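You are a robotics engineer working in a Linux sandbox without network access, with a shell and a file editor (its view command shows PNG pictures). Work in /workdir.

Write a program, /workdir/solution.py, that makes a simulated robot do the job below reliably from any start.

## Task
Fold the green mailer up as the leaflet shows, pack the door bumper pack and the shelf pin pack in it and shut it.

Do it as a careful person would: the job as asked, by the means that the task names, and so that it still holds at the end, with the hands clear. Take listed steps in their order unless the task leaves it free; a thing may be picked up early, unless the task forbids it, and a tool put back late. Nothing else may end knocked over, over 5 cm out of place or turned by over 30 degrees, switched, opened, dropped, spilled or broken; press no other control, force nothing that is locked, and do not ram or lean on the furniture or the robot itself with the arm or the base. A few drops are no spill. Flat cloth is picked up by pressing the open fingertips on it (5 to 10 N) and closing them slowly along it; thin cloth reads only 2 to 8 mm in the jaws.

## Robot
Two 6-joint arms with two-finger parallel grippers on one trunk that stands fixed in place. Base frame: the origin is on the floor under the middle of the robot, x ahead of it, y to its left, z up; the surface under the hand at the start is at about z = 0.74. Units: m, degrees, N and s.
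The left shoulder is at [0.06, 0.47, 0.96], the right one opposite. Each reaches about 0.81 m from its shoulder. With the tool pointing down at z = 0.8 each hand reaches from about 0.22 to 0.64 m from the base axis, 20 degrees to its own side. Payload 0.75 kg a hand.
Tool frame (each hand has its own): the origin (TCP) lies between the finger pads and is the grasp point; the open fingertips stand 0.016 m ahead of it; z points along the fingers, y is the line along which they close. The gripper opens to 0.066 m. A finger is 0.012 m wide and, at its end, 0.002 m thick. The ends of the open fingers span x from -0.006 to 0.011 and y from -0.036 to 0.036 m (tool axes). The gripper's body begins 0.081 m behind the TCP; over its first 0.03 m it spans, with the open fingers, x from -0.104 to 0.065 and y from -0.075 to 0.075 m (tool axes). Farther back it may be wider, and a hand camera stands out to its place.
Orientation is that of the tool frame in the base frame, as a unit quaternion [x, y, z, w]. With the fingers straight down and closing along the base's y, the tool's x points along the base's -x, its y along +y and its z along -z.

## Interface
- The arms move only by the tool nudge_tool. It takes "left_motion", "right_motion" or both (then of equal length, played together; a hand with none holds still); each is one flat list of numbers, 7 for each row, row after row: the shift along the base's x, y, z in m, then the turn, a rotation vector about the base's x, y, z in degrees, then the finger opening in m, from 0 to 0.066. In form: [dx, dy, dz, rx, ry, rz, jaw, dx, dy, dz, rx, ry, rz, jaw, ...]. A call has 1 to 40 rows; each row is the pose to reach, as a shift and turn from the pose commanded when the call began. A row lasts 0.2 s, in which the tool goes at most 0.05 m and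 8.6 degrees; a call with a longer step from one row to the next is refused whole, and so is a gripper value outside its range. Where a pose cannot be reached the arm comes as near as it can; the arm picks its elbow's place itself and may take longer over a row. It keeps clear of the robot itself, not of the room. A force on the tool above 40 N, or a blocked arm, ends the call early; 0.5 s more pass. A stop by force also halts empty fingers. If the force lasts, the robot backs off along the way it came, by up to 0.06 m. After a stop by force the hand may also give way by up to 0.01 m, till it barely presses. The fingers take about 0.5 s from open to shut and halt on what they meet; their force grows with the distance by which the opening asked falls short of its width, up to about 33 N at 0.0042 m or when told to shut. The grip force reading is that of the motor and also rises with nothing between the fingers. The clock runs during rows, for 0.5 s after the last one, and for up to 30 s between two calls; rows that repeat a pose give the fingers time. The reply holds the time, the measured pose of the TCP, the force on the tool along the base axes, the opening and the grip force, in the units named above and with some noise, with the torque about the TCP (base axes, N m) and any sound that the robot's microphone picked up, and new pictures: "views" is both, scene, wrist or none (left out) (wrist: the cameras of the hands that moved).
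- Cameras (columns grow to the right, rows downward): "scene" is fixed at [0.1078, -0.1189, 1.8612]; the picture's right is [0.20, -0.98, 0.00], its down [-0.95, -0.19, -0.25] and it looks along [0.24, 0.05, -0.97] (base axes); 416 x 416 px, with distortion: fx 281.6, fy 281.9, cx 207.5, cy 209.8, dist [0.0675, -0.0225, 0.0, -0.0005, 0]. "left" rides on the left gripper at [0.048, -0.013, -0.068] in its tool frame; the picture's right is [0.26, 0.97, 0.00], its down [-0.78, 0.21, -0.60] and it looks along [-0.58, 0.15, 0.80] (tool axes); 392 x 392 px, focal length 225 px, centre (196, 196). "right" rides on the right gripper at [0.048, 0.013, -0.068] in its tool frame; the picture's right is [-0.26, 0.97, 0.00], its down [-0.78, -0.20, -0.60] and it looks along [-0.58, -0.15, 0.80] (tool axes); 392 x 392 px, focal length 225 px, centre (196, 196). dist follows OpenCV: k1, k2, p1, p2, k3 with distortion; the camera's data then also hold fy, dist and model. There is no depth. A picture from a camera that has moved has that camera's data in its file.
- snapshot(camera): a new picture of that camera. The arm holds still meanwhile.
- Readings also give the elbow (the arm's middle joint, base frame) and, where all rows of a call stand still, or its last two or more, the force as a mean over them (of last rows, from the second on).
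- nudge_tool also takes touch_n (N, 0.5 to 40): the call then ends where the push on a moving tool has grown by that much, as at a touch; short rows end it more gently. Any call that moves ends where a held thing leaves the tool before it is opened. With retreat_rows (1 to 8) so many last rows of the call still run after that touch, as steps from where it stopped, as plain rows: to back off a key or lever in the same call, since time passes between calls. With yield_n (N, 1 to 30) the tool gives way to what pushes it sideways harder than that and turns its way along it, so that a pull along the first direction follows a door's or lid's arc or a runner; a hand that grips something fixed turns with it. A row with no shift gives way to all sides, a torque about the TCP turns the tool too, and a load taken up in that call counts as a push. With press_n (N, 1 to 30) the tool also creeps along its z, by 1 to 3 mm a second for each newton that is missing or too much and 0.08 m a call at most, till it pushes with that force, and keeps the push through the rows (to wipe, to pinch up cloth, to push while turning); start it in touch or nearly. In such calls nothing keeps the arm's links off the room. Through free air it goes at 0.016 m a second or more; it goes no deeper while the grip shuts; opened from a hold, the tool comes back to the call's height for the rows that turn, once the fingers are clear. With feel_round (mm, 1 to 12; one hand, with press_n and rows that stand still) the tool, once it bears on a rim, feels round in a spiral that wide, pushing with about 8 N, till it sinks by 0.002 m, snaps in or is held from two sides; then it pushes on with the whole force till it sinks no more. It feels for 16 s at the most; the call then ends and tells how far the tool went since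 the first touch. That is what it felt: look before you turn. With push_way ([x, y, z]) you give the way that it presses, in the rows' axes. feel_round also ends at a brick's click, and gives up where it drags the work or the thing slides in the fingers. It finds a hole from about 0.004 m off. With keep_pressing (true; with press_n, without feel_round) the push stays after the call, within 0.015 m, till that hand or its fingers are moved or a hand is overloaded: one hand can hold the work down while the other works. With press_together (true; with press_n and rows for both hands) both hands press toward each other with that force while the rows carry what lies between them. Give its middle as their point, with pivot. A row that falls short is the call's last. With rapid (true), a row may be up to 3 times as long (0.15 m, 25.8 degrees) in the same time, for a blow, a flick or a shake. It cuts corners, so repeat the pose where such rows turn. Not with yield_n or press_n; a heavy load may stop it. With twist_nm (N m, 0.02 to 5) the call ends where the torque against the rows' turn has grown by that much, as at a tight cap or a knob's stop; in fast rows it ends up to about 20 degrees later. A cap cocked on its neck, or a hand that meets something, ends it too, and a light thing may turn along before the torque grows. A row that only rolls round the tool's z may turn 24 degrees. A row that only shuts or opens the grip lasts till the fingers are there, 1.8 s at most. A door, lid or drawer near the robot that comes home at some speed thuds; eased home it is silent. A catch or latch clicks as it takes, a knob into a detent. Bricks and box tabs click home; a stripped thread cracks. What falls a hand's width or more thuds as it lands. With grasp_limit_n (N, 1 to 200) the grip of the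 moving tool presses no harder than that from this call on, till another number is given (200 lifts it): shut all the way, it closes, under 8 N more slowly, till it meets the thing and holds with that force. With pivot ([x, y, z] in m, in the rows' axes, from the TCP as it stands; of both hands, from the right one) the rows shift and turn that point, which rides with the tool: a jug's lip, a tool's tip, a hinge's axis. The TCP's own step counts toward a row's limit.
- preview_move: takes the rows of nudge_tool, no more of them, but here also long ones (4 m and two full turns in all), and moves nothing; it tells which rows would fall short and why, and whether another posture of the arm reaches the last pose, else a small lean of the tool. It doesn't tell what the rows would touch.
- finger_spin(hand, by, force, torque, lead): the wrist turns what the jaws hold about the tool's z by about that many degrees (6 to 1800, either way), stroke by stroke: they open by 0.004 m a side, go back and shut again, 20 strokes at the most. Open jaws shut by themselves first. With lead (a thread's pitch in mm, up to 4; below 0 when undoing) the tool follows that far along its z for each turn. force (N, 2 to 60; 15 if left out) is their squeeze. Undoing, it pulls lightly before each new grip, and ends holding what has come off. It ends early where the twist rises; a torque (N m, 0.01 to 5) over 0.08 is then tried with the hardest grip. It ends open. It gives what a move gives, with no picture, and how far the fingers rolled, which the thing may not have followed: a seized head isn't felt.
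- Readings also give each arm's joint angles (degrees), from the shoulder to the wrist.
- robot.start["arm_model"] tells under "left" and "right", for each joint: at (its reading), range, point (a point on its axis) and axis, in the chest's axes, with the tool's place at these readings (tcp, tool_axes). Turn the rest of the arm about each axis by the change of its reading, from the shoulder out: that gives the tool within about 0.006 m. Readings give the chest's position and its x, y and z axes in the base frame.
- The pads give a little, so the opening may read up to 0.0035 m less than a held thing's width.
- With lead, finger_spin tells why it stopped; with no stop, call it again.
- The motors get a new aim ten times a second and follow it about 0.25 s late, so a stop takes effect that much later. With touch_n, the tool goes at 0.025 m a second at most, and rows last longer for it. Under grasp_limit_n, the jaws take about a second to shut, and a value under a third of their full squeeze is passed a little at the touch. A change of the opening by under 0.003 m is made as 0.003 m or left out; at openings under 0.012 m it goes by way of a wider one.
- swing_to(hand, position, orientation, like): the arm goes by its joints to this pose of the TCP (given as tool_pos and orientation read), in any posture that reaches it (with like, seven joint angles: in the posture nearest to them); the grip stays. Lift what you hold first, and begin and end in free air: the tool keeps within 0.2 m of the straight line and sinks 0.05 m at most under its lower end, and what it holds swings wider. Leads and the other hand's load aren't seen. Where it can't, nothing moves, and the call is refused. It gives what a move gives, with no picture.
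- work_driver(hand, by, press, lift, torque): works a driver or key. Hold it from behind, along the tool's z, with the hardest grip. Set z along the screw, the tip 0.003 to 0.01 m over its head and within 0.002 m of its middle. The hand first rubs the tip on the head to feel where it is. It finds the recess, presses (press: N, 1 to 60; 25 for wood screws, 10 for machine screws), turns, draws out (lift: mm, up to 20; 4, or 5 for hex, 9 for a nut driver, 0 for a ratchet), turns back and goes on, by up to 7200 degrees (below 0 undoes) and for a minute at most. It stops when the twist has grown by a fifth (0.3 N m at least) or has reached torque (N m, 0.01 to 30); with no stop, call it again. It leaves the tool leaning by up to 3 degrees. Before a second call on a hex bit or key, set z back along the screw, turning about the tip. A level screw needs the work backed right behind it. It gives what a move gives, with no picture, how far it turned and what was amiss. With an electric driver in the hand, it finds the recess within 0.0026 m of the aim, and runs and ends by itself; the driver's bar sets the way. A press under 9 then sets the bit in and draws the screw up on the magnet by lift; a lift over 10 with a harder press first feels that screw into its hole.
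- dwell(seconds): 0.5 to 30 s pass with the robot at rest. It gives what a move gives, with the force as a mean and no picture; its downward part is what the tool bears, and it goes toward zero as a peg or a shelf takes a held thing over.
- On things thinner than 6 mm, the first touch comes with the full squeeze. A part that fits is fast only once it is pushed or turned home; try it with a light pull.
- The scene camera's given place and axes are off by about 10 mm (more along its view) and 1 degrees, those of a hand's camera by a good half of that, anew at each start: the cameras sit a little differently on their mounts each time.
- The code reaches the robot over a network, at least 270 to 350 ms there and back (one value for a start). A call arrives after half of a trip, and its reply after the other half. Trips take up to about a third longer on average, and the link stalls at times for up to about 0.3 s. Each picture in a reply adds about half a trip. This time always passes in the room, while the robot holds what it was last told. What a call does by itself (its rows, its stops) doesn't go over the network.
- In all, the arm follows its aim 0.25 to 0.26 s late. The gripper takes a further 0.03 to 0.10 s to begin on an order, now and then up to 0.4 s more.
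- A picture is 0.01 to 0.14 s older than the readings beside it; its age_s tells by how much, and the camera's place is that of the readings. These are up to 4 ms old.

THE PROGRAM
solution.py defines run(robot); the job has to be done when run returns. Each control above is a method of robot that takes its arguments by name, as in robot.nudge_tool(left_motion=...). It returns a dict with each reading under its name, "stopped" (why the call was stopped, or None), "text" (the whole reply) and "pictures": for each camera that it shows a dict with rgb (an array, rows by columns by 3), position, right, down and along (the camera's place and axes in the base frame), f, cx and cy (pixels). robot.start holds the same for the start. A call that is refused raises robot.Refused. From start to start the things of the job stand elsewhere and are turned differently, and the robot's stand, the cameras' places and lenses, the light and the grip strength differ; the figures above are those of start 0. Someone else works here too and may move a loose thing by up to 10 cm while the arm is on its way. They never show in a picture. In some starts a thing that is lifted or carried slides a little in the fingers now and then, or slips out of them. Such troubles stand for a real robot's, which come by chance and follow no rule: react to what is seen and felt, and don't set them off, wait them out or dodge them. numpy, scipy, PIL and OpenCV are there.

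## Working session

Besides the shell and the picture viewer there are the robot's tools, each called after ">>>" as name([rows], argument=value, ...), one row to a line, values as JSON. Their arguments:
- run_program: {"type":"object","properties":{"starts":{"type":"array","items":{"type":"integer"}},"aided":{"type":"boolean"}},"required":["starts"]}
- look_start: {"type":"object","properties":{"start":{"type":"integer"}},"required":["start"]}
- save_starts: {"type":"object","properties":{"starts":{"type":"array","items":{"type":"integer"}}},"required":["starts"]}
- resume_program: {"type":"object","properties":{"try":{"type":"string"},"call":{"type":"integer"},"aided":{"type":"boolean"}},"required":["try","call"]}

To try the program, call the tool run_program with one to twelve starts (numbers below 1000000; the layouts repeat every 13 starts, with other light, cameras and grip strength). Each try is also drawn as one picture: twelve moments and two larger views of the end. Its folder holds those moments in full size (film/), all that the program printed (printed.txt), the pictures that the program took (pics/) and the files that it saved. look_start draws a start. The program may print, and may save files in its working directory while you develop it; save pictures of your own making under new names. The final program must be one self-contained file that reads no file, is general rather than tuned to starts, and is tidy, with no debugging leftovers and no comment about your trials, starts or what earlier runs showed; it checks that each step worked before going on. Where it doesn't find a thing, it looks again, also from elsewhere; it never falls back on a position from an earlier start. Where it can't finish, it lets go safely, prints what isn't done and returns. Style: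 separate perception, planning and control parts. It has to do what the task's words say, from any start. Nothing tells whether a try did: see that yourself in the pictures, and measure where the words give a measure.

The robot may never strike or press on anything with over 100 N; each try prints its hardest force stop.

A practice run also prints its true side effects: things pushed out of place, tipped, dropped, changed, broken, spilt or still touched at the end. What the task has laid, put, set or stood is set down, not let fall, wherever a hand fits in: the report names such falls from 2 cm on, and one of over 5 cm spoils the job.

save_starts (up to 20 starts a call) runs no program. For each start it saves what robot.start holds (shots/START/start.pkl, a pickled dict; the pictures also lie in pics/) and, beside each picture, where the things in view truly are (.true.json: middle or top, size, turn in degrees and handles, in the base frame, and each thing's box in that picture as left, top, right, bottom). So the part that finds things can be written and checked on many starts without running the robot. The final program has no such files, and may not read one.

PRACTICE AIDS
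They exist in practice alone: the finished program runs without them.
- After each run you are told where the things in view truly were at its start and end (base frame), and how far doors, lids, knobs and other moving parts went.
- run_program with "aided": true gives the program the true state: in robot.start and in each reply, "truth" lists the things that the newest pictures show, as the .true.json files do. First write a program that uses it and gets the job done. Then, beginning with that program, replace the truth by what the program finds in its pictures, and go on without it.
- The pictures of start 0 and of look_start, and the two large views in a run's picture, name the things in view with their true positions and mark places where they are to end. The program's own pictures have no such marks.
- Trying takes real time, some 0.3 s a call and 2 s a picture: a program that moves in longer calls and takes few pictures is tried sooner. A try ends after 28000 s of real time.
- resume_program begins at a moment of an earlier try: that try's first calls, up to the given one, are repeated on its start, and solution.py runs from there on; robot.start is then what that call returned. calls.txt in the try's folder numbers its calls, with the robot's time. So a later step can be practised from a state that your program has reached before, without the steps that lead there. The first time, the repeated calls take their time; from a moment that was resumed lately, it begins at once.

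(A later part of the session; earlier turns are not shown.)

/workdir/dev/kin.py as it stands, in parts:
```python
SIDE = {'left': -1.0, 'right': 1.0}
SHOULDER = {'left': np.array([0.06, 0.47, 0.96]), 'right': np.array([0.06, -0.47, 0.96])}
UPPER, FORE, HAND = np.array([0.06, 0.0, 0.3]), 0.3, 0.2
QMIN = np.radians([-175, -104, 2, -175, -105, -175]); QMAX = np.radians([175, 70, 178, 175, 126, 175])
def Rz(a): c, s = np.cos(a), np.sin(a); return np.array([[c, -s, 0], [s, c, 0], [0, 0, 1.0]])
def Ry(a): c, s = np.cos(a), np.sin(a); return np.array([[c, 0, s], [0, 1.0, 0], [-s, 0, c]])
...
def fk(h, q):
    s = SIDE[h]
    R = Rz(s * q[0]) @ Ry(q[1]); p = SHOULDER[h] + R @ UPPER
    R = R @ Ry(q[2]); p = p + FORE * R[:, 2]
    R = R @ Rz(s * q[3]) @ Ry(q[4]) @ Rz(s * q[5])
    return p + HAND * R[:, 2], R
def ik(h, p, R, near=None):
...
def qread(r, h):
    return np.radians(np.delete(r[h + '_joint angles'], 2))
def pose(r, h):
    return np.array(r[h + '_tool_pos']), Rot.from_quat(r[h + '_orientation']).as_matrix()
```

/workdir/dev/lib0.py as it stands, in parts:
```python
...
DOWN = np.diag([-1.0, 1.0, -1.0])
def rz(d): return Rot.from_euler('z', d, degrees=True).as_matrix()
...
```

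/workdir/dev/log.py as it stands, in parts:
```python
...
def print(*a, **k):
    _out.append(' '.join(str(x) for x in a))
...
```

>>> run_program(starts=[4,17])

```text
start 4: the program ran to its end; ended at 232 s after 137 calls; force stops 0; side effects: none; picture: runs/008_start4/film.png
truly, at the start (base frame, m): green mailer middle [0.334, 0.038, 0.741], turned -94.0 degrees; door bumper pack middle [0.454, -0.21, 0.749], turned 110.0 degrees; green mailer inside top [0.338, 0.038, 0.743], turned -94.0 degrees; shelf pin pack middle [0.48, 0.357, 0.749], turned -172.0 degrees; green mailer right outer wall middle [0.323, -0.097, 0.741], turned to 0.0 degrees (shut 90.0, open 0.0); green mailer right wall top middle [0.321, -0.131, 0.741], turned to 0.0 degrees (shut 90.0, open 0.0); green mailer right back ear middle [0.418, -0.098, 0.741], turned to 0.0 degrees (shut 90.0, open 0.0); green mailer right inner wall middle [0.318, -0.166, 0.741], turned to 0.0 degrees (shut 90.0, open 0.0); green mailer right front ear middle [0.23, -0.083, 0.741], turned to -0.0 degrees (shut 90.0, open 0.0); green mailer back wall middle [0.429, 0.031, 0.741], turned to -0.0 degrees (shut 90.0, open 0.0); green mailer front wall middle [0.239, 0.045, 0.741], turned to 0.0 degrees (shut 90.0, open 0.0); green mailer left wall top middle [0.347, 0.207, 0.741], turned to 0.0 degrees (shut 90.0, open 0.0); green mailer right lid wing middle [0.515, -0.092, 0.741], turned to 0.0 degrees (shut 90.0, open 0.0); green mailer left inner wall middle [0.349, 0.241, 0.741], turned to 0.0 degrees (shut 90.0, open 0.0); green mailer left outer wall middle [0.344, 0.173, 0.741], turned to 0.0 degrees (shut 90.0, open 0.0); green mailer lid middle [0.523, 0.023, 0.741],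 turned to -0.0 degrees (shut 90.0, open 0.0)
truly, at the end (base frame, m): green mailer middle [0.334, 0.038, 0.741], turned -94.0 degrees; door bumper pack middle [0.454, -0.21, 0.749], turned 110.0 degrees; green mailer inside top [0.338, 0.038, 0.743], turned -94.0 degrees; shelf pin pack middle [0.48, 0.357, 0.749], turned -172.0 degrees; green mailer left outer wall middle [0.344, 0.173, 0.741], turned to 0.0 degrees (shut 90.0, open 0.0); green mailer left wall top middle [0.347, 0.207, 0.741], turned to 0.0 degrees (shut 90.0, open 0.0); green mailer right wall top middle [0.321, -0.131, 0.741], turned to 0.0 degrees (shut 90.0, open 0.0); green mailer right outer wall middle [0.323, -0.097, 0.741], turned to 0.0 degrees (shut 90.0, open 0.0); green mailer right inner wall middle [0.318, -0.166, 0.741], turned to 0.0 degrees (shut 90.0, open 0.0); green mailer left inner wall middle [0.349, 0.241, 0.741], turned to 0.0 degrees (shut 90.0, open 0.0); green mailer right back ear middle [0.418, -0.098, 0.741], turned to 0.0 degrees (shut 90.0, open 0.0); green mailer left back ear middle [0.437, 0.159, 0.741], turned to 0.0 degrees (shut 90.0, open 0.0); green mailer left front ear middle [0.25, 0.173, 0.741], turned to -0.0 degrees (shut 90.0, open 0.0); green mailer right front ear middle [0.23, -0.083, 0.741], turned to -0.0 degrees (shut 90.0, open 0.0); green mailer back wall middle [0.429, 0.031, 0.741], turned to -0.0 degrees (shut 90.0, open 0.0); green mailer right lid wing middle [0.515, -0.092, 0.741], turned to 0.0 degrees (shut 90.0, open 0.0)
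truly, parts that move: green mailer right outer wall turns from 90 (shut) to 0 (open) degrees: 0 at the start, 0 to 0 on the way, 0 at the end; green mailer right wall top turns from 90 (shut) to 0 (open) degrees: 0 at the start, 0 to 0 on the way, 0 at the end; green mailer right back ear turns from 90 (shut) to 0 (open) degrees: 0 at the start, 0 to 0 on the way, 0 at the end; green mailer right inner wall turns from 90 (shut) to 0 (open) degrees: 0 at the start, 0 to 0 on the way, 0 at the end; green mailer right front ear turns from 90 (shut) to 0 (open) degrees: -0 at the start, -0 to -0 on the way, -0 at the end; green mailer back wall turns from 90 (shut) to 0 (open) degrees: -0 at the start, -0 to -0 on the way, -0 at the end; green mailer front wall turns from 90 (shut) to 0 (open) degrees: 0 at the start, 0 to 0 on the way, 0 at the end; green mailer left wall top turns from 90 (shut) to 0 (open) degrees: 0 at the start, 0 to 0 on the way, 0 at the end

start 17: the program ran to its end; ended at 235 s after 137 calls; force stops 0; side effects: none; picture: runs/008_start17/film.png
truly, at the start (base frame, m): green mailer middle [0.334, 0.038, 0.741], turned -94.0 degrees; door bumper pack middle [0.454, -0.21, 0.749], turned 110.0 degrees; green mailer inside top [0.338, 0.038, 0.743], turned -94.0 degrees; shelf pin pack middle [0.48, 0.357, 0.749], turned -172.0 degrees; green mailer right outer wall middle [0.323, -0.097, 0.741], turned to 0.0 degrees (shut 90.0, open 0.0); green mailer right wall top middle [0.321, -0.131, 0.741], turned to 0.0 degrees (shut 90.0, open 0.0); green mailer right inner wall middle [0.318, -0.166, 0.741], turned to 0.0 degrees (shut 90.0, open 0.0); green mailer right back ear middle [0.418, -0.098, 0.741],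 turned to 0.0 degrees (shut 90.0, open 0.0); green mailer left wall top middle [0.347, 0.207, 0.741], turned to 0.0 degrees (shut 90.0, open 0.0); green mailer right front ear middle [0.23, -0.083, 0.741], turned to -0.0 degrees (shut 90.0, open 0.0); green mailer left outer wall middle [0.344, 0.173, 0.741], turned to 0.0 degrees (shut 90.0, open 0.0); green mailer left inner wall middle [0.349, 0.241, 0.741], turned to 0.0 degrees (shut 90.0, open 0.0); green mailer left back ear middle [0.437, 0.159, 0.741], turned to 0.0 degrees (shut 90.0, open 0.0); green mailer left front ear middle [0.25, 0.173, 0.741], turned to -0.0 degrees (shut 90.0, open 0.0); green mailer back wall middle [0.429, 0.031, 0.741], turned to -0.0 degrees (shut 90.0, open 0.0); green mailer right lid wing middle [0.515, -0.092, 0.741], turned to 0.0 degrees (shut 90.0, open 0.0)
truly, at the end (base frame, m): green mailer middle [0.334, 0.038, 0.741], turned -94.0 degrees; door bumper pack middle [0.454, -0.21, 0.749], turned 110.0 degrees; green mailer inside top [0.338, 0.038, 0.743], turned -94.0 degrees; shelf pin pack middle [0.48, 0.357, 0.749], turned -172.0 degrees; green mailer left outer wall middle [0.344, 0.173, 0.741], turned to 0.0 degrees (shut 90.0, open 0.0); green mailer right wall top middle [0.321, -0.131, 0.741], turned to 0.0 degrees (shut 90.0, open 0.0); green mailer left wall top middle [0.347, 0.207, 0.741], turned to 0.0 degrees (shut 90.0, open 0.0); green mailer right outer wall middle [0.323, -0.097, 0.741], turned to 0.0 degrees (shut 90.0, open 0.0); green mailer right inner wall middle [0.318, -0.166, 0.741], turned to 0.0 degrees (shut 90.0, open 0.0); green mailer left inner wall middle [0.349, 0.241, 0.741], turned to 0.0 degrees (shut 90.0, open 0.0); green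 mailer right back ear middle [0.418, -0.098, 0.741], turned to 0.0 degrees (shut 90.0, open 0.0); green mailer left back ear middle [0.437, 0.159, 0.741], turned to 0.0 degrees (shut 90.0, open 0.0); green mailer left front ear middle [0.25, 0.173, 0.741], turned to -0.0 degrees (shut 90.0, open 0.0); green mailer right front ear middle [0.23, -0.083, 0.741], turned to -0.0 degrees (shut 90.0, open 0.0); green mailer back wall middle [0.429, 0.031, 0.741], turned to -0.0 degrees (shut 90.0, open 0.0); green mailer right lid wing middle [0.515, -0.092, 0.741], turned to 0.0 degrees (shut 90.0, open 0.0)
truly, parts that move: green mailer right outer wall turns from 90 (shut) to 0 (open) degrees: 0 at the start, 0 to 0 on the way, 0 at the end; green mailer right wall top turns from 90 (shut) to 0 (open) degrees: 0 at the start, 0 to 0 on the way, 0 at the end; green mailer right inner wall turns from 90 (shut) to 0 (open) degrees: 0 at the start, 0 to 0 on the way, 0 at the end; green mailer right back ear turns from 90 (shut) to 0 (open) degrees: 0 at the start, 0 to 0 on the way, 0 at the end; green mailer left wall top turns from 90 (shut) to 0 (open) degrees: 0 at the start, 0 to 0 on the way, 0 at the end; green mailer right front ear turns from 90 (shut) to 0 (open) degrees: -0 at the start, -0 to -0 on the way, -0 at the end; green mailer left outer wall turns from 90 (shut) to 0 (open) degrees: 0 at the start, 0 to 0 on the way, 0 at the end; green mailer left inner wall turns from 90 (shut) to 0 (open) degrees: 0 at the start, 0 to 0 on the way, 0 at the end
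```

```bash
cd /workdir; cat > dev/plot.py <<'EOF'
import numpy as np, cv2
def panel(series, title='', W=400, H=240, lines=False):
    im=np.full((H,W,3),255,np.uint8)
    X=np.concatenate([np.asarray(s[0],float) for s in series]);Y=np.concatenate([np.asarray(s[1],float) for s in series])
    x0,x1,y0,y1=X.min(),X.max()+1e-9,Y.min(),Y.max()+1e-9
    f=lambda x,y:(int(30+(x-x0)/(x1-x0)*(W-40)),int(H-18-(y-y0)/(y1-y0)*(H-36)))
    if y0<0<y1: cv2.line(im,f(x0,0),f(x1,0),(200,200,200))
    if x0<0<x1: cv2.line(im,f(0,y0),f(0,y1),(200,200,200))
    cols=[(200,0,0),(0,0,220),(0,150,0),(0,0,0),(200,0,200),(0,180,220)]
    for s,c in zip(series,cols):
        pts=[f(x,y) for x,y in zip(*s)]
        for p in pts: cv2.circle(im,p,2,c,-1)
        if lines: cv2.polylines(im,[np.array(pts)],False,c)
    t=lambda s,p:cv2.putText(im,s,p,0,.38,(0,0,0))
    t(title,(80,11));t('%.3g'%y1,(0,20));t('%.3g'%y0,(0,H-18));t('%.3g'%x0,(30,H-4));t('%.3g'%x1,(W-40,H-4))
    return im
def grid(ps,cols,out='v/p.png'):
    while len(ps)%cols: ps.append(np.zeros_like(ps[0]))
    cv2.imwrite(out,np.vstack([np.hstack(ps[i:i+cols]) for i in range(0,len(ps),cols)]))
EOF
cat > /tmp/t.py <<'EOF'
exec(open('dev/lib0.py').read()); exec(open('dev/kin.py').read()); exec(open('dev/plot.py').read())
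HAND=0.1994
ps=[]
for run,h in (('runs/008_start4','left'),('runs/008_start4','right'),('runs/008_start17','right')):
    L=pickle.load(open(run+'/log.pkl','rb')); C=pickle.load(open(run+'/cmds.pkl','rb'))
    Q=[];E=[];prev=None
    for i,c in C:
        r=L[i][2]; q=qread(r,h); p,R=c[h]
        R0=pose(L[0][2],h)[1]; 
        R=R@R0.T@DOWN
        qc=ik(h,p,R,q)
        Q.append(np.degrees(qc));E.append(np.degrees(qc-q))
    Q=np.array(Q);E=np.array(E)
    a=1 if h=='left' else 46
    idx=np.arange(a+1,a+44,2); 
    d=Q[idx]-Q[idx-2]
    print(h,'settle change',np.abs(E[idx]-E[idx-1]).mean(0).round(2))
    st=np.arange(len(Q)-45,len(Q))
    for j in range(6): ps.append(panel([(np.clip(d[:,j],-12,12),E[idx,j]),((Q[st,j]-Q[st-1,j])*3,E[st,j])],'%s j%d'%(h,j),W=260,H=220))
grid(ps,6)
EOF
python3 /tmp/t.py
```

```text
left settle change [0.02 0.06 0.15 0.13 0.12 0.06]
right settle change [0.02 0.1  0.22 0.18 0.16 0.06]
right settle change [0.01 0.1  0.28 0.18 0.16 0.13]
```

View /workdir/v/p.png

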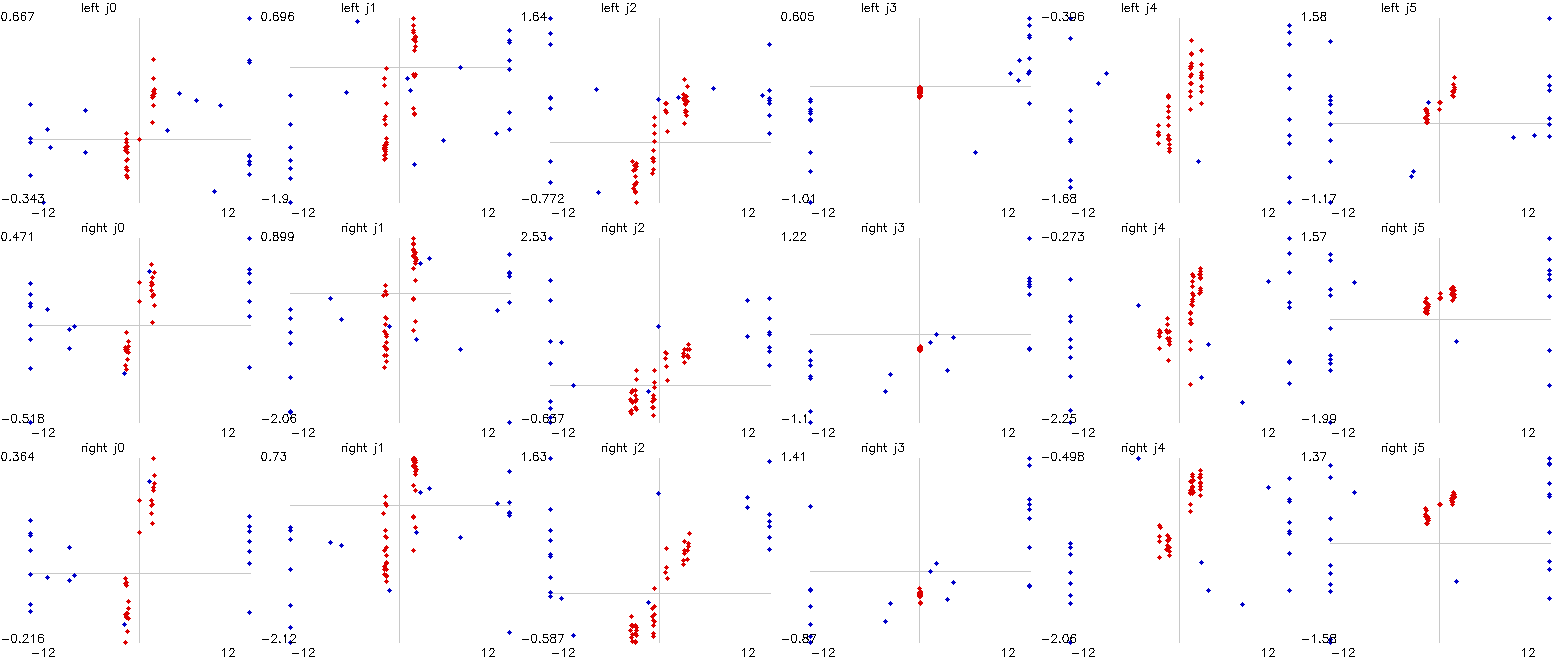

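```bash
cd /workdir; cat > /tmp/t.py <<'EOF'
exec(open('dev/lib0.py').read()); exec(open('dev/kin.py').read()); exec(open('dev/plot.py').read())
HAND=0.1994
ps=[]
for run,h in (('runs/008_start4','left'),('runs/008_start17','right')):
    L=pickle.load(open(run+'/log.pkl','rb')); C=pickle.load(open(run+'/cmds.pkl','rb'))
    Q=[];E=[];F=[]
    for i,c in C:
        r=L[i][2]; q=qread(r,h); p,R=c[h]; q=ik(h,*pose(r,h),q)
        qc=ik(h,p,R,q)
        Q.append(np.degrees(qc));E.append(np.degrees(qc-q))
        J=np.array([np.r_[(fk(h,q+1e-5*e)[0]-fk(h,q)[0])/1e-5,Rot.from_matrix(fk(h,q+1e-5*e)[1]@fk(h,q)[1].T).as_rotvec()/1e-5] for e in np.eye(6)])
        F.append(J@np.r_[r[h+'_wrist_force'],r[h+'_ft_torque']])
    Q=np.array(Q);E=np.array(E);F=np.array(F)
    st=np.arange(len(Q)-45,len(Q))
    for j in (0,1,2,4): ps.append(panel([(st,E[st,j]),(st,(Q[st,j]-Q[st-1,j])*.3)],'%s j%d'%(h,j),W=380,H=200,lines=True))
    a=1 if h=='left' else 46
    idx=np.arange(a+1,a+44,2)
    for j in (0,1,2,4): ps.append(panel([(E[st,j],F[st,j]),(E[idx,j],F[idx,j])],'tau vs err %s j%d'%(h,j),W=380,H=200))
    print(E[idx].mean(0).round(2),E[idx].std(0).round(2))
grid(ps,4)
EOF
python3 /tmp/t.py
```

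```text
[ 0.29 -0.23 -0.08 -0.68 -0.36  0.41] [0.35 0.73 0.8  0.58 0.8  0.78]
[ 0.28 -0.09 -0.31 -0.73 -0.4   0.41] [0.24 0.97 1.23 0.85 1.15 0.97]
```

View /workdir/v/p.png

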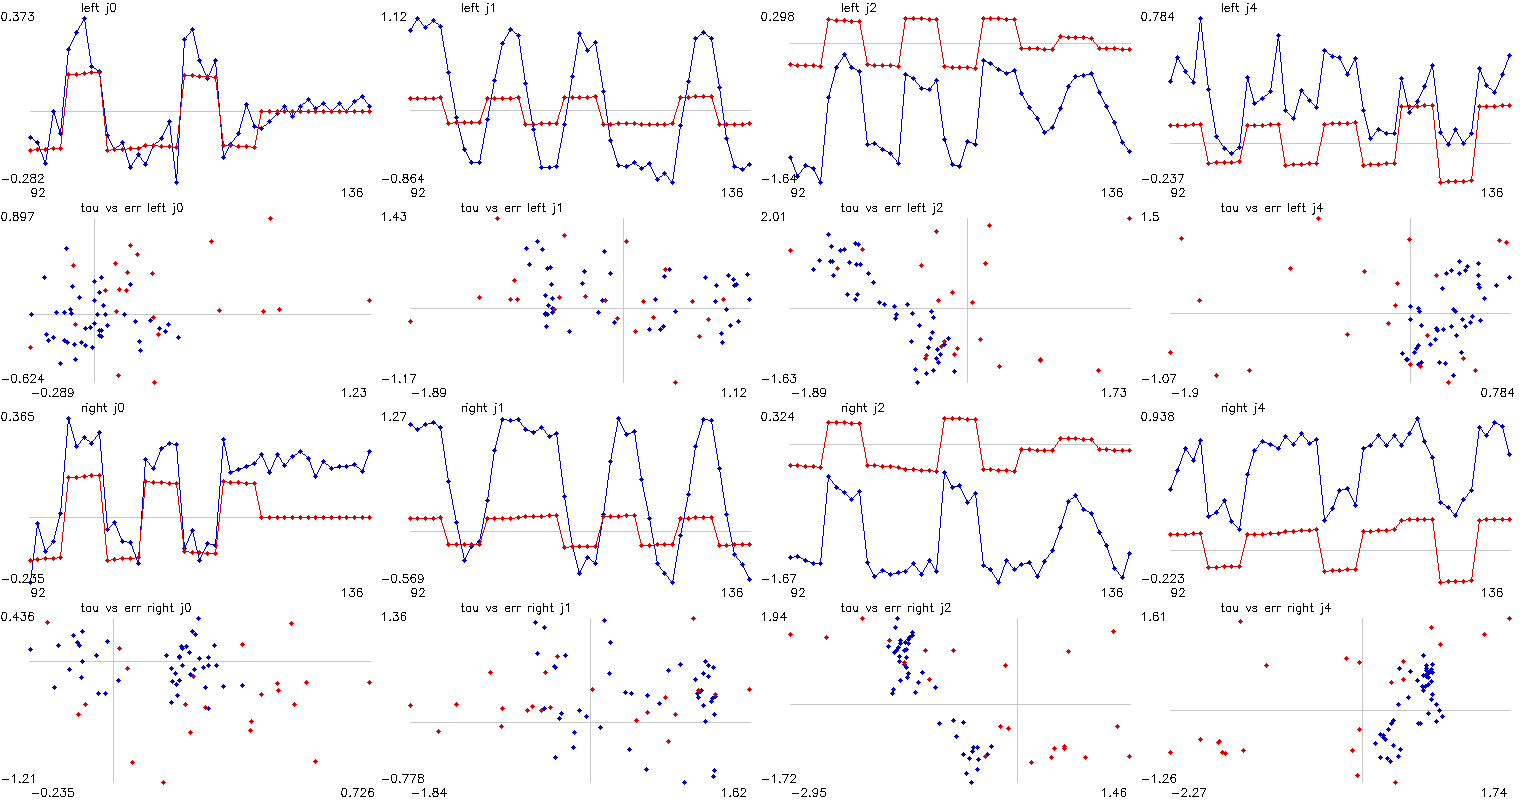

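```bash
cd /workdir; sed -i 's/0.3, 0.2$/0.3, 0.1994/' dev/kin.py; cat > dev/servo.py <<'EOF'
exec(open('dev/lib0.py').read()); exec(open('dev/kin.py').read())
from scipy.optimize import least_squares
def moments(h,q):
    # lever of the weight about each joint (unit: m), hand-dominated
    def zs(q):
        s=SIDE[h]; R=Rz(s*q[0])@Ry(q[1]); e=R@UPPER; R2=R@Ry(q[2]); w=e+FORE*R2[:,2]; R3=R2@Rz(s*q[3])@Ry(q[4])
        return 0.8*0.75*e[2]+0.9*(e[2]+0.18*R2[2,2])+0.8*(w[2]+0.09*R3[2,2])
    return -9.81*np.array([(zs(q+1e-5*e)-zs(q))/1e-5 for e in np.eye(6)])
for run in ('runs/008_start4','runs/008_start17'):
  for h in SIDE:
    L=pickle.load(open(run+'/log.pkl','rb'))
    p0,R0=pose(L[0][2],h); seq=[]; p,R=p0,R0
    for n,kw,r in L[1:]:
        if h+'_motion' not in kw: continue
        m=np.array(kw[h+'_motion']).reshape(-1,7)
        rows=[(p+x[:3],Rot.from_rotvec(x[3:6],degrees=True).as_matrix()@R) for x in m]; p,R=rows[-1]
        q=ik(h,*pose(r,h),qread(r,h))
        seq.append((rows[-3:],q,moments(h,q),np.abs(m[:,:6]).max()))
    def res(x):
        dR=Rot.from_rotvec(x[3:6],degrees=True).as_matrix(); out=[]; q=qread(L[0][2],h)
        for rows,qr,mo,big in seq:
            g=np.radians(x[12:18]*mo); d=np.radians(x[6:12])
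            for p,R in rows:
                qc=ik(h,p+x[:3]/1e3,R@R0.T@dR@R0,qr); q=np.clip(q,qc+g-d,qc+g+d)
            out.append(np.degrees(q-qr)); q=qr
        return np.array(out)
    s=least_squares(lambda x:np.r_[res(x).ravel(),0.01*x[12:]],np.r_[np.zeros(6),.2,.8,.5,.3,.3,.2,np.zeros(6)],loss='soft_l1',f_scale=.3)
    r=res(s.x); big=np.array([a[3] for a in seq])
    print(run,h,'off',s.x[:6].round(2),'d',s.x[6:12].round(2),'g',s.x[12:].round(2)); print('   rms big',r[big>0.01].std(0).round(2),'settle',r[big<1e-6].std(0).round(2),'small',r[(big>1e-6)&(big<.01)].std(0).round(2))
    print('   cmd0 vs DOWN',Rot.from_matrix(Rot.from_rotvec(s.x[3:6],degrees=True).as_matrix()@R0@DOWN.T).as_rotvec(degrees=True).round(2), 'mom',seq[-1][2].round(2))
EOF
python3 dev/servo.py
```

```text
runs/008_start4 left off [ 0.91 -0.76  5.68 -0.68 -0.65 -0.02] d [0.17 0.8  0.49 0.2  0.19 0.21] g [-0.    0.11  0.18  0.57  0.97  0.  ]
   rms big [0.25 0.3  0.34 0.18 0.23 0.27] settle [0.13 0.13 0.16 0.13 0.14 0.15] small [0.07 0.08 0.12 0.08 0.12 0.09]
   cmd0 vs DOWN [-0.11 -0.08 -0.13] mom [-0.    7.06  3.16  0.   -0.02 -0.  ]
runs/008_start4 right off [ 1.55  0.77  8.36  1.1  -0.65 -0.18] d [0.21 0.78 0.5  0.33 0.31 0.18] g [-0.    0.1   0.15  0.58  0.49  0.  ]
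   rms big [0.21 0.29 0.49 0.23 0.39 0.3 ] settle [0.13 0.13 0.25 0.15 0.19 0.24] small [0.09 0.1  0.16 0.09 0.15 0.12]
   cmd0 vs DOWN [ 0.3  -0.08  0.05] mom [-0.    7.75  3.33 -0.   -0.01 -0.  ]
runs/008_start17 left off [ 1.   -0.88  6.59 -0.74 -0.85  0.15] d [0.16 0.82 0.53 0.25 0.21 0.2 ] g [0.   0.13 0.16 0.53 1.   0.  ]
   rms big [0.15 0.25 0.26 0.15 0.24 0.18] settle [0.05 0.12 0.23 0.16 0.21 0.15] small [0.05 0.09 0.17 0.07 0.19 0.08]
   cmd0 vs DOWN [-0.05 -0.17 -0.08] mom [-0.    7.08  3.17  0.   -0.02 -0.  ]
runs/008_start17 right off [ 0.13  0.    9.2   1.08 -0.7  -0.09] d [0.15 0.81 0.5  0.23 0.27 0.21] g [-0.    0.16  0.06  0.96  0.49  0.  ]
   rms big [0.15 0.22 0.3  0.2  0.23 0.25] settle [0.05 0.12 0.18 0.14 0.14 0.19] small [0.06 0.08 0.11 0.08 0.09 0.1 ]
   cmd0 vs DOWN [ 0.27 -0.13  0.25] mom [-0.    7.77  3.32 -0.   -0.01 -0.  ]
```

```bash
cd /workdir; cat > /tmp/t.py <<'EOF'
import json,numpy as np,glob,collections,pickle
from scipy.optimize import least_squares
S=[]
for i in range(13):
    T={}
    for c in ['scene','left','right']:
        for t in json.load(open(f'shots/{i}/pics/000_{c}.true.json'))['things']: T[t['name']]=t
    S.append(T)
obs=[]
for i,T in enumerate(S):
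    obs.append((i,'base',1,T['green mailer']['centre']))
    for n,t in T.items():
        if 'moves' in t:
            sg=-1 if 'left' in n else 1; k=n.replace('green mailer ','').replace('left ','').replace('right ','')
            obs+=[(i,k+' piv',sg,t['pivot']),(i,k+' c',sg,t['centre'])]
keys=sorted({o[1] for o in obs})
def res(x):
    P=x[:39].reshape(13,3); K=x[39:].reshape(-1,2); out=[]
    for i,k,sg,p in obs:
        u,v=K[keys.index(k)]*(k!='base'); u*=sg; a=P[i,2]
        out+=[P[i,0]+u*np.cos(a)-v*np.sin(a)-1e3*p[0],P[i,1]+u*np.sin(a)+v*np.cos(a)-1e3*p[1]]
    return np.r_[out,[(P[i,2]-np.radians(S[i]['green mailer']['yaw']))*50 for i in range(13)]]
x0=np.r_[np.ravel([[1e3*T['green mailer']['centre'][0],1e3*T['green mailer']['centre'][1],np.radians(T['green mailer']['yaw'])] for T in S]),np.zeros(2*len(keys))]
s=least_squares(res,x0)
for k,v in zip(keys,s.x[39:].reshape(-1,2)): print(k,v.round(2),end=' | ')
P=s.x[:39].reshape(13,3); P[:,2]=np.degrees(P[:,2]); print(P.round(2).tolist()); pickle.dump(P,open('dev/truepose.pkl','wb'))
EOF
python3 /tmp/t.py
```

```text
back ear c [128.6   94.21] | back ear piv [99.96 96.16] | back wall c [7.000e-02 9.566e+01] | back wall piv [-0.09 64.05] | base [14386.11 -7449.7 ] | front ear c [128.67 -94.2 ] | front ear piv [ 99.71 -96.3 ] | front wall c [  0.24 -95.26] | front wall piv [ 1.0e-02 -6.4e+01] | inner wall c [ 2.0418e+02 -1.8000e-01] | inner wall piv [ 1.731e+02 -7.000e-02] | lid c [1.4000e-01 1.8954e+02] | lid piv [-3.0000e-02  1.2682e+02] | lid wing c [115.67 190.71] | lid wing piv [ 92.   187.74] | outer wall c [ 1.3503e+02 -1.0000e-01] | outer wall piv [ 1.033e+02 -9.000e-02] | tuck flap c [ -0.3  279.81] | tuck flap piv [2.0000e-01 2.5192e+02] | wall top c [1.6987e+02 6.0000e-02] | wall top piv [ 1.6629e+02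 -3.0000e-02] | [[355.43, 27.69, -65.6], [270.83, 39.29, -100.91], [390.94, 169.01, -58.54], [319.78, -81.19, -80.83], [333.75, 37.93, -94.4], [368.86, 166.44, -80.92], [291.38, -11.16, -105.57], [292.09, 18.78, -62.25], [277.95, -66.05, -101.43], [320.39, 9.1, -112.07], [309.91, 55.19, -120.77], [309.56, 30.82, -72.6], [407.41, -3.61, -31.8]]
```

```bash
cd /workdir
cat > dev/flat.py <<'EOF'
exec(open('dev/lib0.py').read()); exec(open('dev/kin.py').read())
from scipy.ndimage import map_coordinates
HALF=np.array([(0,-116.6),(5,-118),(8.7,-121.6),(10,-126.6),(99.9,-126.6),(99.9,-125),(136,-124),(160.5,-108),(160.5,-70),(158,-67),(103.2,-67),(103.2,-64),(170,-64),(170,-59),(234,-58),(234,-46),(238,-44),(238,-22),(234,-20),(234,20),(238,22),(238,44),(234,46),(234,58),(170,59),(170,64),(103.2,64),(103.2,67),(158,67),(160.5,70),(160.5,108),(136,124),(99.9,125),(99.9,126.8),(92,126.8),(92,129),(105,132),(120,144),(135,164),(146.5,186),(146.5,225),(92,245),(92,251.9),(87,251.9),(86,288),(82,299),(70,307.7),(0,307.7)],float)
def samples(half,step=3.0):
    P=[];N=[]
    for a,b in zip(half[:-1],half[1:]):
        l=np.linalg.norm(b-a)
        if l<8 or (abs(a[1]-b[1])<.1 and 63<abs(a[1])<68 and max(a[0],b[0])<171): continue
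        t=(b-a)/l
        for s in np.arange(3,l-2,step): P.append(a+t*s);N.append([t[1],-t[0]])
    P=np.array(P);N=np.array(N)
    return np.r_[P,P*[-1,1]],np.r_[N,N*[-1,1]]
class View:
    def __init__(s,pic):
        s.rgb=pic['rgb']; im=s.rgb.astype('f4')
        s.g=im[...,1]-im[...,0]; s.lum=im.max(2)
        s.C=np.array(pic['position'])*1e3; s.R=np.c_[pic['right'],pic['down'],pic['along']]
        u,_,vt=np.linalg.svd(s.R); s.R=u@vt
        s.f=pic['f']; s.c=np.array([pic['cx'],pic['cy']])-.5
    def proj(s,P,C,R):
        X=(P-C)@R; return X[...,:2]/np.maximum(X[...,2:],1)*s.f+s.c
def smp(img,xy): return map_coordinates(img,[xy[...,1],xy[...,0]],order=1,mode='nearest')
def fit(v,P3,N3,C,R,radii=(25,15,8,4,3,3)):
    for rad in radii:
        x=v.proj(P3,C,R); t=v.proj(P3+np.cross(N3,[0,0,1]),C,R)-x; n=np.c_[-t[:,1],t[:,0]]; n/=np.linalg.norm(n,axis=1)[:,None]
        n*=np.sign(((v.proj(P3+N3,C,R)-x)*n).sum(1))[:,None]
        ok=((x>rad*.3+3)&(x<388-rad*.3)).all(1)
        s=np.arange(-rad-2,rad+2.1,.5); pts=x[:,None]+s[None,:,None]*n[:,None]
        g=smp(v.g,pts); lum=smp(v.lum,pts)
        d=g[:,:-6]-g[:,6:]; k=np.argmax(d*(1-.3*np.abs(s[3:-3])/rad),1); i=np.arange(len(x))
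        kk=np.clip(k[:,None]+np.arange(-3,4),0,d.shape[1]-1); w=np.maximum(d[i[:,None],kk]-.5*d[i,k][:,None],0)+1e-9
        off=(w*s[3:-3][kk]).sum(1)/w.sum(1)
        ko=np.clip(k+3+8,0,len(s)-1)
        ok&=(d[i,k]>20)&(smp(v.lum,x+n*(off+4)[:,None])>95)&(smp(v.g,x+n*(off+4)[:,None])<0)
        tgt=x+n*off[:,None]
        for it in range(3):
            def r(e): return ((v.proj(P3[ok],C+e[:3],Rot.from_rotvec(e[3:]/300).as_matrix()@R)-tgt[ok])*n[ok]).sum(1)
            r0=r(np.zeros(6)); J=np.array([(r(e*.01)-r0)/.01 for e in np.eye(6)]).T
            w=1/(1+(r0/max(.4,rad/5))**2)
            H=J.T@(J*w[:,None]); e=-np.linalg.solve(H+np.eye(6)*(.3 if rad>5 else .003),J.T@(w*r0))
            C=C+e[:3]; R=Rot.from_rotvec(e[3:]/300).as_matrix()@R
    return C,R,ok,r0,H,tgt
def load(run,start):
    L=pickle.load(open(run+'/log.pkl','rb')); out=[]
    for n,kw,r in L[2:]:
        for h,pic in r['pictures'].items():
            if h in SIDE: out.append((h,r,View(pic)))
    return out
TP=pickle.load(open('dev/truepose.pkl','rb'))
def world(start,P,z=742.3):
    x,y,a=TP[start%13]; M=rz(a)
    return np.c_[P,np.zeros(len(P))]@M.T+[x,y,z]
if __name__=='__main__':
    P,N=samples(HALF); P3=world(4,P); N3=np.c_[N,0*N[:,0]]@rz(TP[4][2]).T
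    s=4; U,V=np.meshgrid(np.arange(-250,250,1/s),np.arange(320,-140,-1/s)); G=world(4,np.c_[U.ravel(),V.ravel()]).reshape(U.shape+(3,))
    acc=np.zeros(U.shape+(3,),'f4'); ws=np.zeros(U.shape,'f4'); res=[]
    for run in ('runs/008_start4','runs/008_start17'):
        for h,r,v in load(run,4):
            C,R,ok,r0,H,tgt=fit(v,P3,N3,v.C,v.R)
            res.append((run,h,r,v,C,R,ok.sum(),np.median(np.abs(r0)),H))
            if np.median(np.abs(r0))>.8 or ok.sum()<100: continue
            x=v.proj(G,C,R).astype('f4'); o=cv2.remap(v.rgb,x[...,0],x[...,1],cv2.INTER_CUBIC)
            m=cv2.erode(cv2.dilate((v.lum>95).astype('u1'),np.ones((5,5))),np.ones((11,11)),borderValue=0)
            w=cv2.remap(m.astype('f4'),x[...,0],x[...,1],cv2.INTER_LINEAR)*((C[2]-742)/np.linalg.norm(G-C,axis=2)**2*200)**3
            acc+=o*w[...,None]; ws+=w
    print([(a[6],round(a[7],2)) for a in res][::4])
    pickle.dump(res,open('/tmp/res.pkl','wb'))
    o=((acc+acc[:,::-1])/(ws+ws[:,::-1]+1e-9)[...,None])[:,250*s:,::-1].astype('u1').copy(); cv2.imwrite('/tmp/o.png',o)
    for p in HALF: cv2.circle(o,(int(p[0]*s),int((320-p[1])*s)),2,(0,0,255),-1)
    for u in range(0,251,10): cv2.line(o,(u*s,0),(u*s,10 if u%50 else 25),(0,0,255))
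    for v in range(-140,321,10): cv2.line(o,(0,(320-v)*s),(10 if v%50 else 25,(320-v)*s),(0,0,255))
    cv2.imwrite('v/o.png',o[:1600])
EOF
time python3 dev/flat.py
```

```text
[(np.int64(331), np.float64(0.22)), (np.int64(236), np.float64(0.34)), (np.int64(365), np.float64(0.2)), (np.int64(159), np.float64(0.22)), (np.int64(198), np.float64(0.15)), (np.int64(181), np.float64(0.33)), (np.int64(208), np.float64(0.13)), (np.int64(213), np.float64(0.13)), (np.int64(252), np.float64(0.15)), (np.int64(301), np.float64(0.22)), (np.int64(280), np.float64(0.2)), (np.int64(332), np.float64(0.26)), (np.int64(263), np.float64(0.42)), (np.int64(391), np.float64(0.22)), (np.int64(178), np.float64(0.23)), (np.int64(206), np.float64(0.18)), (np.int64(198), np.float64(0.33)), (np.int64(205), np.float64(0.19)), (np.int64(208), np.float64(0.16)), (np.int64(252), np.float64(0.2)), (np.int64(295), np.float64(0.24)), (np.int64(278), np.float64(0.19))]
real	0m26.049s
user	0m26.488s
sys	0m2.892s
```

View /workdir/v/o.png

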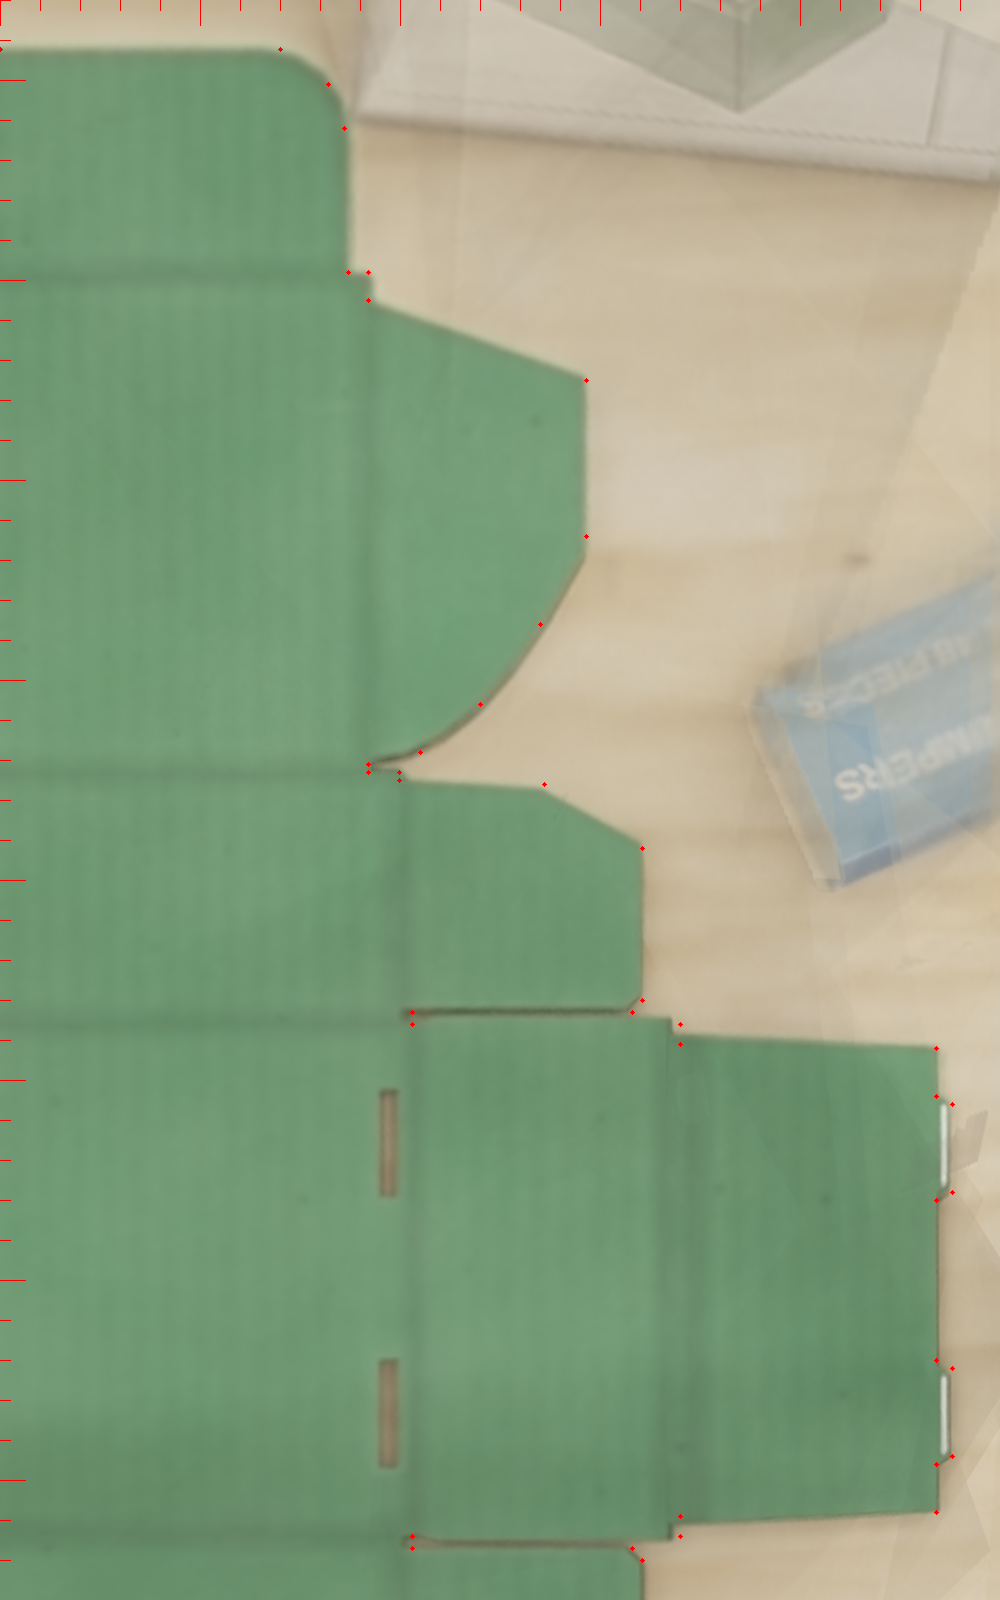

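```bash
cd /workdir; python3 - <<'EOF'
s=open('dev/flat.py').read()
i=s.index('HALF=');j=s.index('\n',i)
s=s[:i]+"HALF=np.array([(0,-116.6),(5,-118),(8.7,-121.6),(10,-126.6),(101,-126.6),(101,-124.9),(135,-122.6),(160.3,-109),(160.3,-71),(157.5,-67.9),(103.2,-67.9),(103.2,-65.3),(167.8,-65.3),(167.8,-61.2),(234,-58),(234,-46),(237.3,-44),(237.3,-22),(234,-20),(234,20),(237.3,22),(237.3,44),(234,46),(234,58),(167.8,61.2),(167.8,65.3),(103.2,65.3),(103.2,67.9),(157.5,67.9),(160.3,71),(160.3,109),(135,122.6),(101,124.9),(101,127.5),(93,127.5),(93,130),(103,132),(110,136),(120,144.5),(130,156.5),(146.3,181),(146.3,225.5),(93,244.3),(93,251.9),(87,251.9),(87,288),(85.5,295.5),(81,302),(74.5,306.3),(67,307.7),(0,307.7)],float)"+s[j:]
s=s.replace("(abs(a[1]-b[1])<.1 and 63","(a[0]>237) or (abs(a[1]-b[1])<.1 and 63")
open('dev/flat.py','w').write(s)
EOF
python3 dev/flat.py >/dev/null; cat > /tmp/t.py <<'EOF'
__name__='x'
exec(open('dev/flat.py').read()); exec(open('dev/plot.py').read())
import __main__; __main__.View=View
exec(open('dev/servo.py').read().split('for run')[0])
res=pickle.load(open('/tmp/res.pkl','rb')); ps=[]
np.set_printoptions(suppress=True,linewidth=160)
for run in ('runs/008_start4','runs/008_start17'):
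  for h in SIDE:
    D=[]
    for a in res:
        if a[0]!=run or a[1]!=h or a[7]>.5 or a[6]<100: continue
        _,_,r,v,C,R,n,e,H=a; p,Rt=pose(r,h); q=ik(h,p,Rt,qread(r,h))
        D.append(dict(q=q,C=C,R=R,H=H,cp=Rt.T@(v.C-p*1e3),cR=Rt.T@v.R,mo=moments(h,q),v=v))
    cp=np.mean([d['cp'] for d in D],0); cR=Rot.from_matrix([d['cR'] for d in D]).mean().as_matrix()
    print(run,h,len(D),cp.round(1),'raw',np.abs([np.r_[d['C']-d['v'].C,Rot.from_matrix(d['R']@d['v'].R.T).as_rotvec(degrees=True)] for d in D]).mean(0).round(1),'sd',np.median([np.sqrt(np.diag(np.linalg.inv(d['H'])))*.4 for d in D],0).round(2))
    def err(x,d):
        dq=x[6:12]+x[12:18]*d['mo']+x[18:24]*np.tanh(d['mo']/0.03)
        p,Rt=fk(h,d['q']+np.radians(dq)); C=p*1e3+Rt@(cp+x[:3])+x[24:27]; R=Rt@Rot.from_rotvec(x[3:6],degrees=True).as_matrix()@cR
        return C,R,p*1e3,Rt
    def r1(x,d):
        C,R,p,Rt=err(x,d); dR=Rot.from_matrix(d['R']@R.T)
        return np.r_[d['C']+dR.apply(p-C)-p,dR.as_rotvec(degrees=True)]
    for name,pri in (('offs',np.r_[[5]*3,[1]*3,[2]*6,[1e-4]*12,[2]*3]),('+flex+lash',np.r_[[5]*3,[1]*3,[2]*6,[1]*12,[2]*3])):
        s=least_squares(lambda x:np.r_[np.ravel([r1(x,d)/[1,1,1,.3,.3,.3] for d in D]),x/pri],np.zeros(27),loss='soft_l1')
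        E=np.array([r1(s.x,d) for d in D]); print('  ',name,'rms tcp',E.std(0).round(2),'\n      cam',s.x[:6].round(1),'off',s.x[6:12].round(1),'flex',s.x[12:18].round(2),'lash',s.x[18:24].round(2),s.x[24:].round(1))
EOF
python3 /tmp/t.py
```

```text
runs/008_start4 left 22 [ 47.1 -12.2 -67.8] raw [1.8 4.  6.5 1.9 1.2 1.7] sd [0.18 0.29 0.16 0.21 0.19 0.12]
   offs rms tcp [0.38 0.56 0.42 0.11 0.09 0.08] 
      cam [-2.9  5.1  2.7  0.1  0.2  0.3] off [-0.2 -0.   0.4  0.6 -2.6 -2.3] flex [ 0.  0.  0.  0. -0.  0.] lash [-0. -0.  0.  0. -0. -0.] [-6.2  0.6  0.6]
   +flex+lash rms tcp [0.39 0.55 0.38 0.11 0.09 0.08] 
      cam [-3.   5.1  2.7  0.1  0.2  0.3] off [-0.2 -0.3  0.5  0.6 -2.6 -2.3] flex [-0.    0.03 -0.03  0.11  0.01  0.  ] lash [-0.   -0.07  0.12 -0.01  0.01 -0.  ] [-5.8  0.3  0.1]
runs/008_start4 right 22 [ 47.8  12.3 -67.7] raw [1.5 1.5 3.  1.9 1.7 0.8] sd [0.16 0.23 0.18 0.19 0.18 0.11]
   offs rms tcp [0.38 0.61 0.49 0.11 0.07 0.06] 
      cam [1.2 0.3 0.8 0.6 0.2 0.4] off [ 0.7 -0.   0.2 -2.5  0.5  2.2] flex [-0. -0. -0.  0. -0. -0.] lash [ 0. -0.  0.  0. -0.  0.] [ 2.1  1.9 -1.3]
   +flex+lash rms tcp [0.33 0.62 0.45 0.12 0.07 0.06] 
      cam [1.2 0.4 0.8 0.6 0.2 0.4] off [ 0.7  0.2  0.  -2.5  0.5  2.2] flex [-0.   -0.02  0.04 -0.08 -0.19 -0.  ] lash [0.   0.04 0.   0.04 0.01 0.  ] [ 2.   1.8 -1. ]
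runs/008_start17 left 22 [ 46.8 -12.2 -67.7] raw [6.7 2.3 5.6 2.1 1.2 1.4] sd [0.19 0.28 0.16 0.21 0.18 0.11]
   offs rms tcp [0.33 0.42 0.32 0.09 0.08 0.08] 
      cam [ 2.4 -5.1 -8.6  0.2 -0.1  0.5] off [-0.2 -0.   0.4  0.6 -2.6 -1.8] flex [ 0.  0. -0. -0. -0. -0.] lash [ 0. -0.  0. -0. -0.  0.] [-6.   0.8  0.7]
   +flex+lash rms tcp [0.33 0.43 0.28 0.09 0.09 0.09] 
      cam [ 2.4 -5.1 -8.6  0.2 -0.1  0.5] off [-0.2 -0.2  0.4  0.6 -2.6 -1.8] flex [-0.    0.02 -0.03  0.08  0.03 -0.  ] lash [-0.   -0.04  0.11 -0.02  0.   -0.  ] [-5.7  0.7  0.3]
runs/008_start17 right 22 [ 48.   12.4 -67.7] raw [2.6 2.8 2.5 1.5 1.4 1. ] sd [0.16 0.24 0.18 0.19 0.18 0.12]
   offs rms tcp [0.34 0.5  0.42 0.09 0.07 0.07] 
      cam [-2.6 -3.3 -2.3 -0.1  0.1  0.5] off [ 0.7 -0.   0.2 -2.5  0.5  2.2] flex [ 0. -0. -0.  0. -0.  0.] lash [ 0. -0.  0.  0. -0.  0.] [ 2.2  2.  -1.1]
   +flex+lash rms tcp [0.31 0.5  0.39 0.09 0.08 0.07] 
      cam [-2.7 -3.3 -2.2 -0.1  0.1  0.5] off [ 0.7  0.1  0.1 -2.5  0.5  2.2] flex [-0.   -0.01  0.02  0.02 -0.15 -0.  ] lash [-0.    0.02  0.03  0.02 -0.    0.  ] [ 2.3  2.  -0.9]
```

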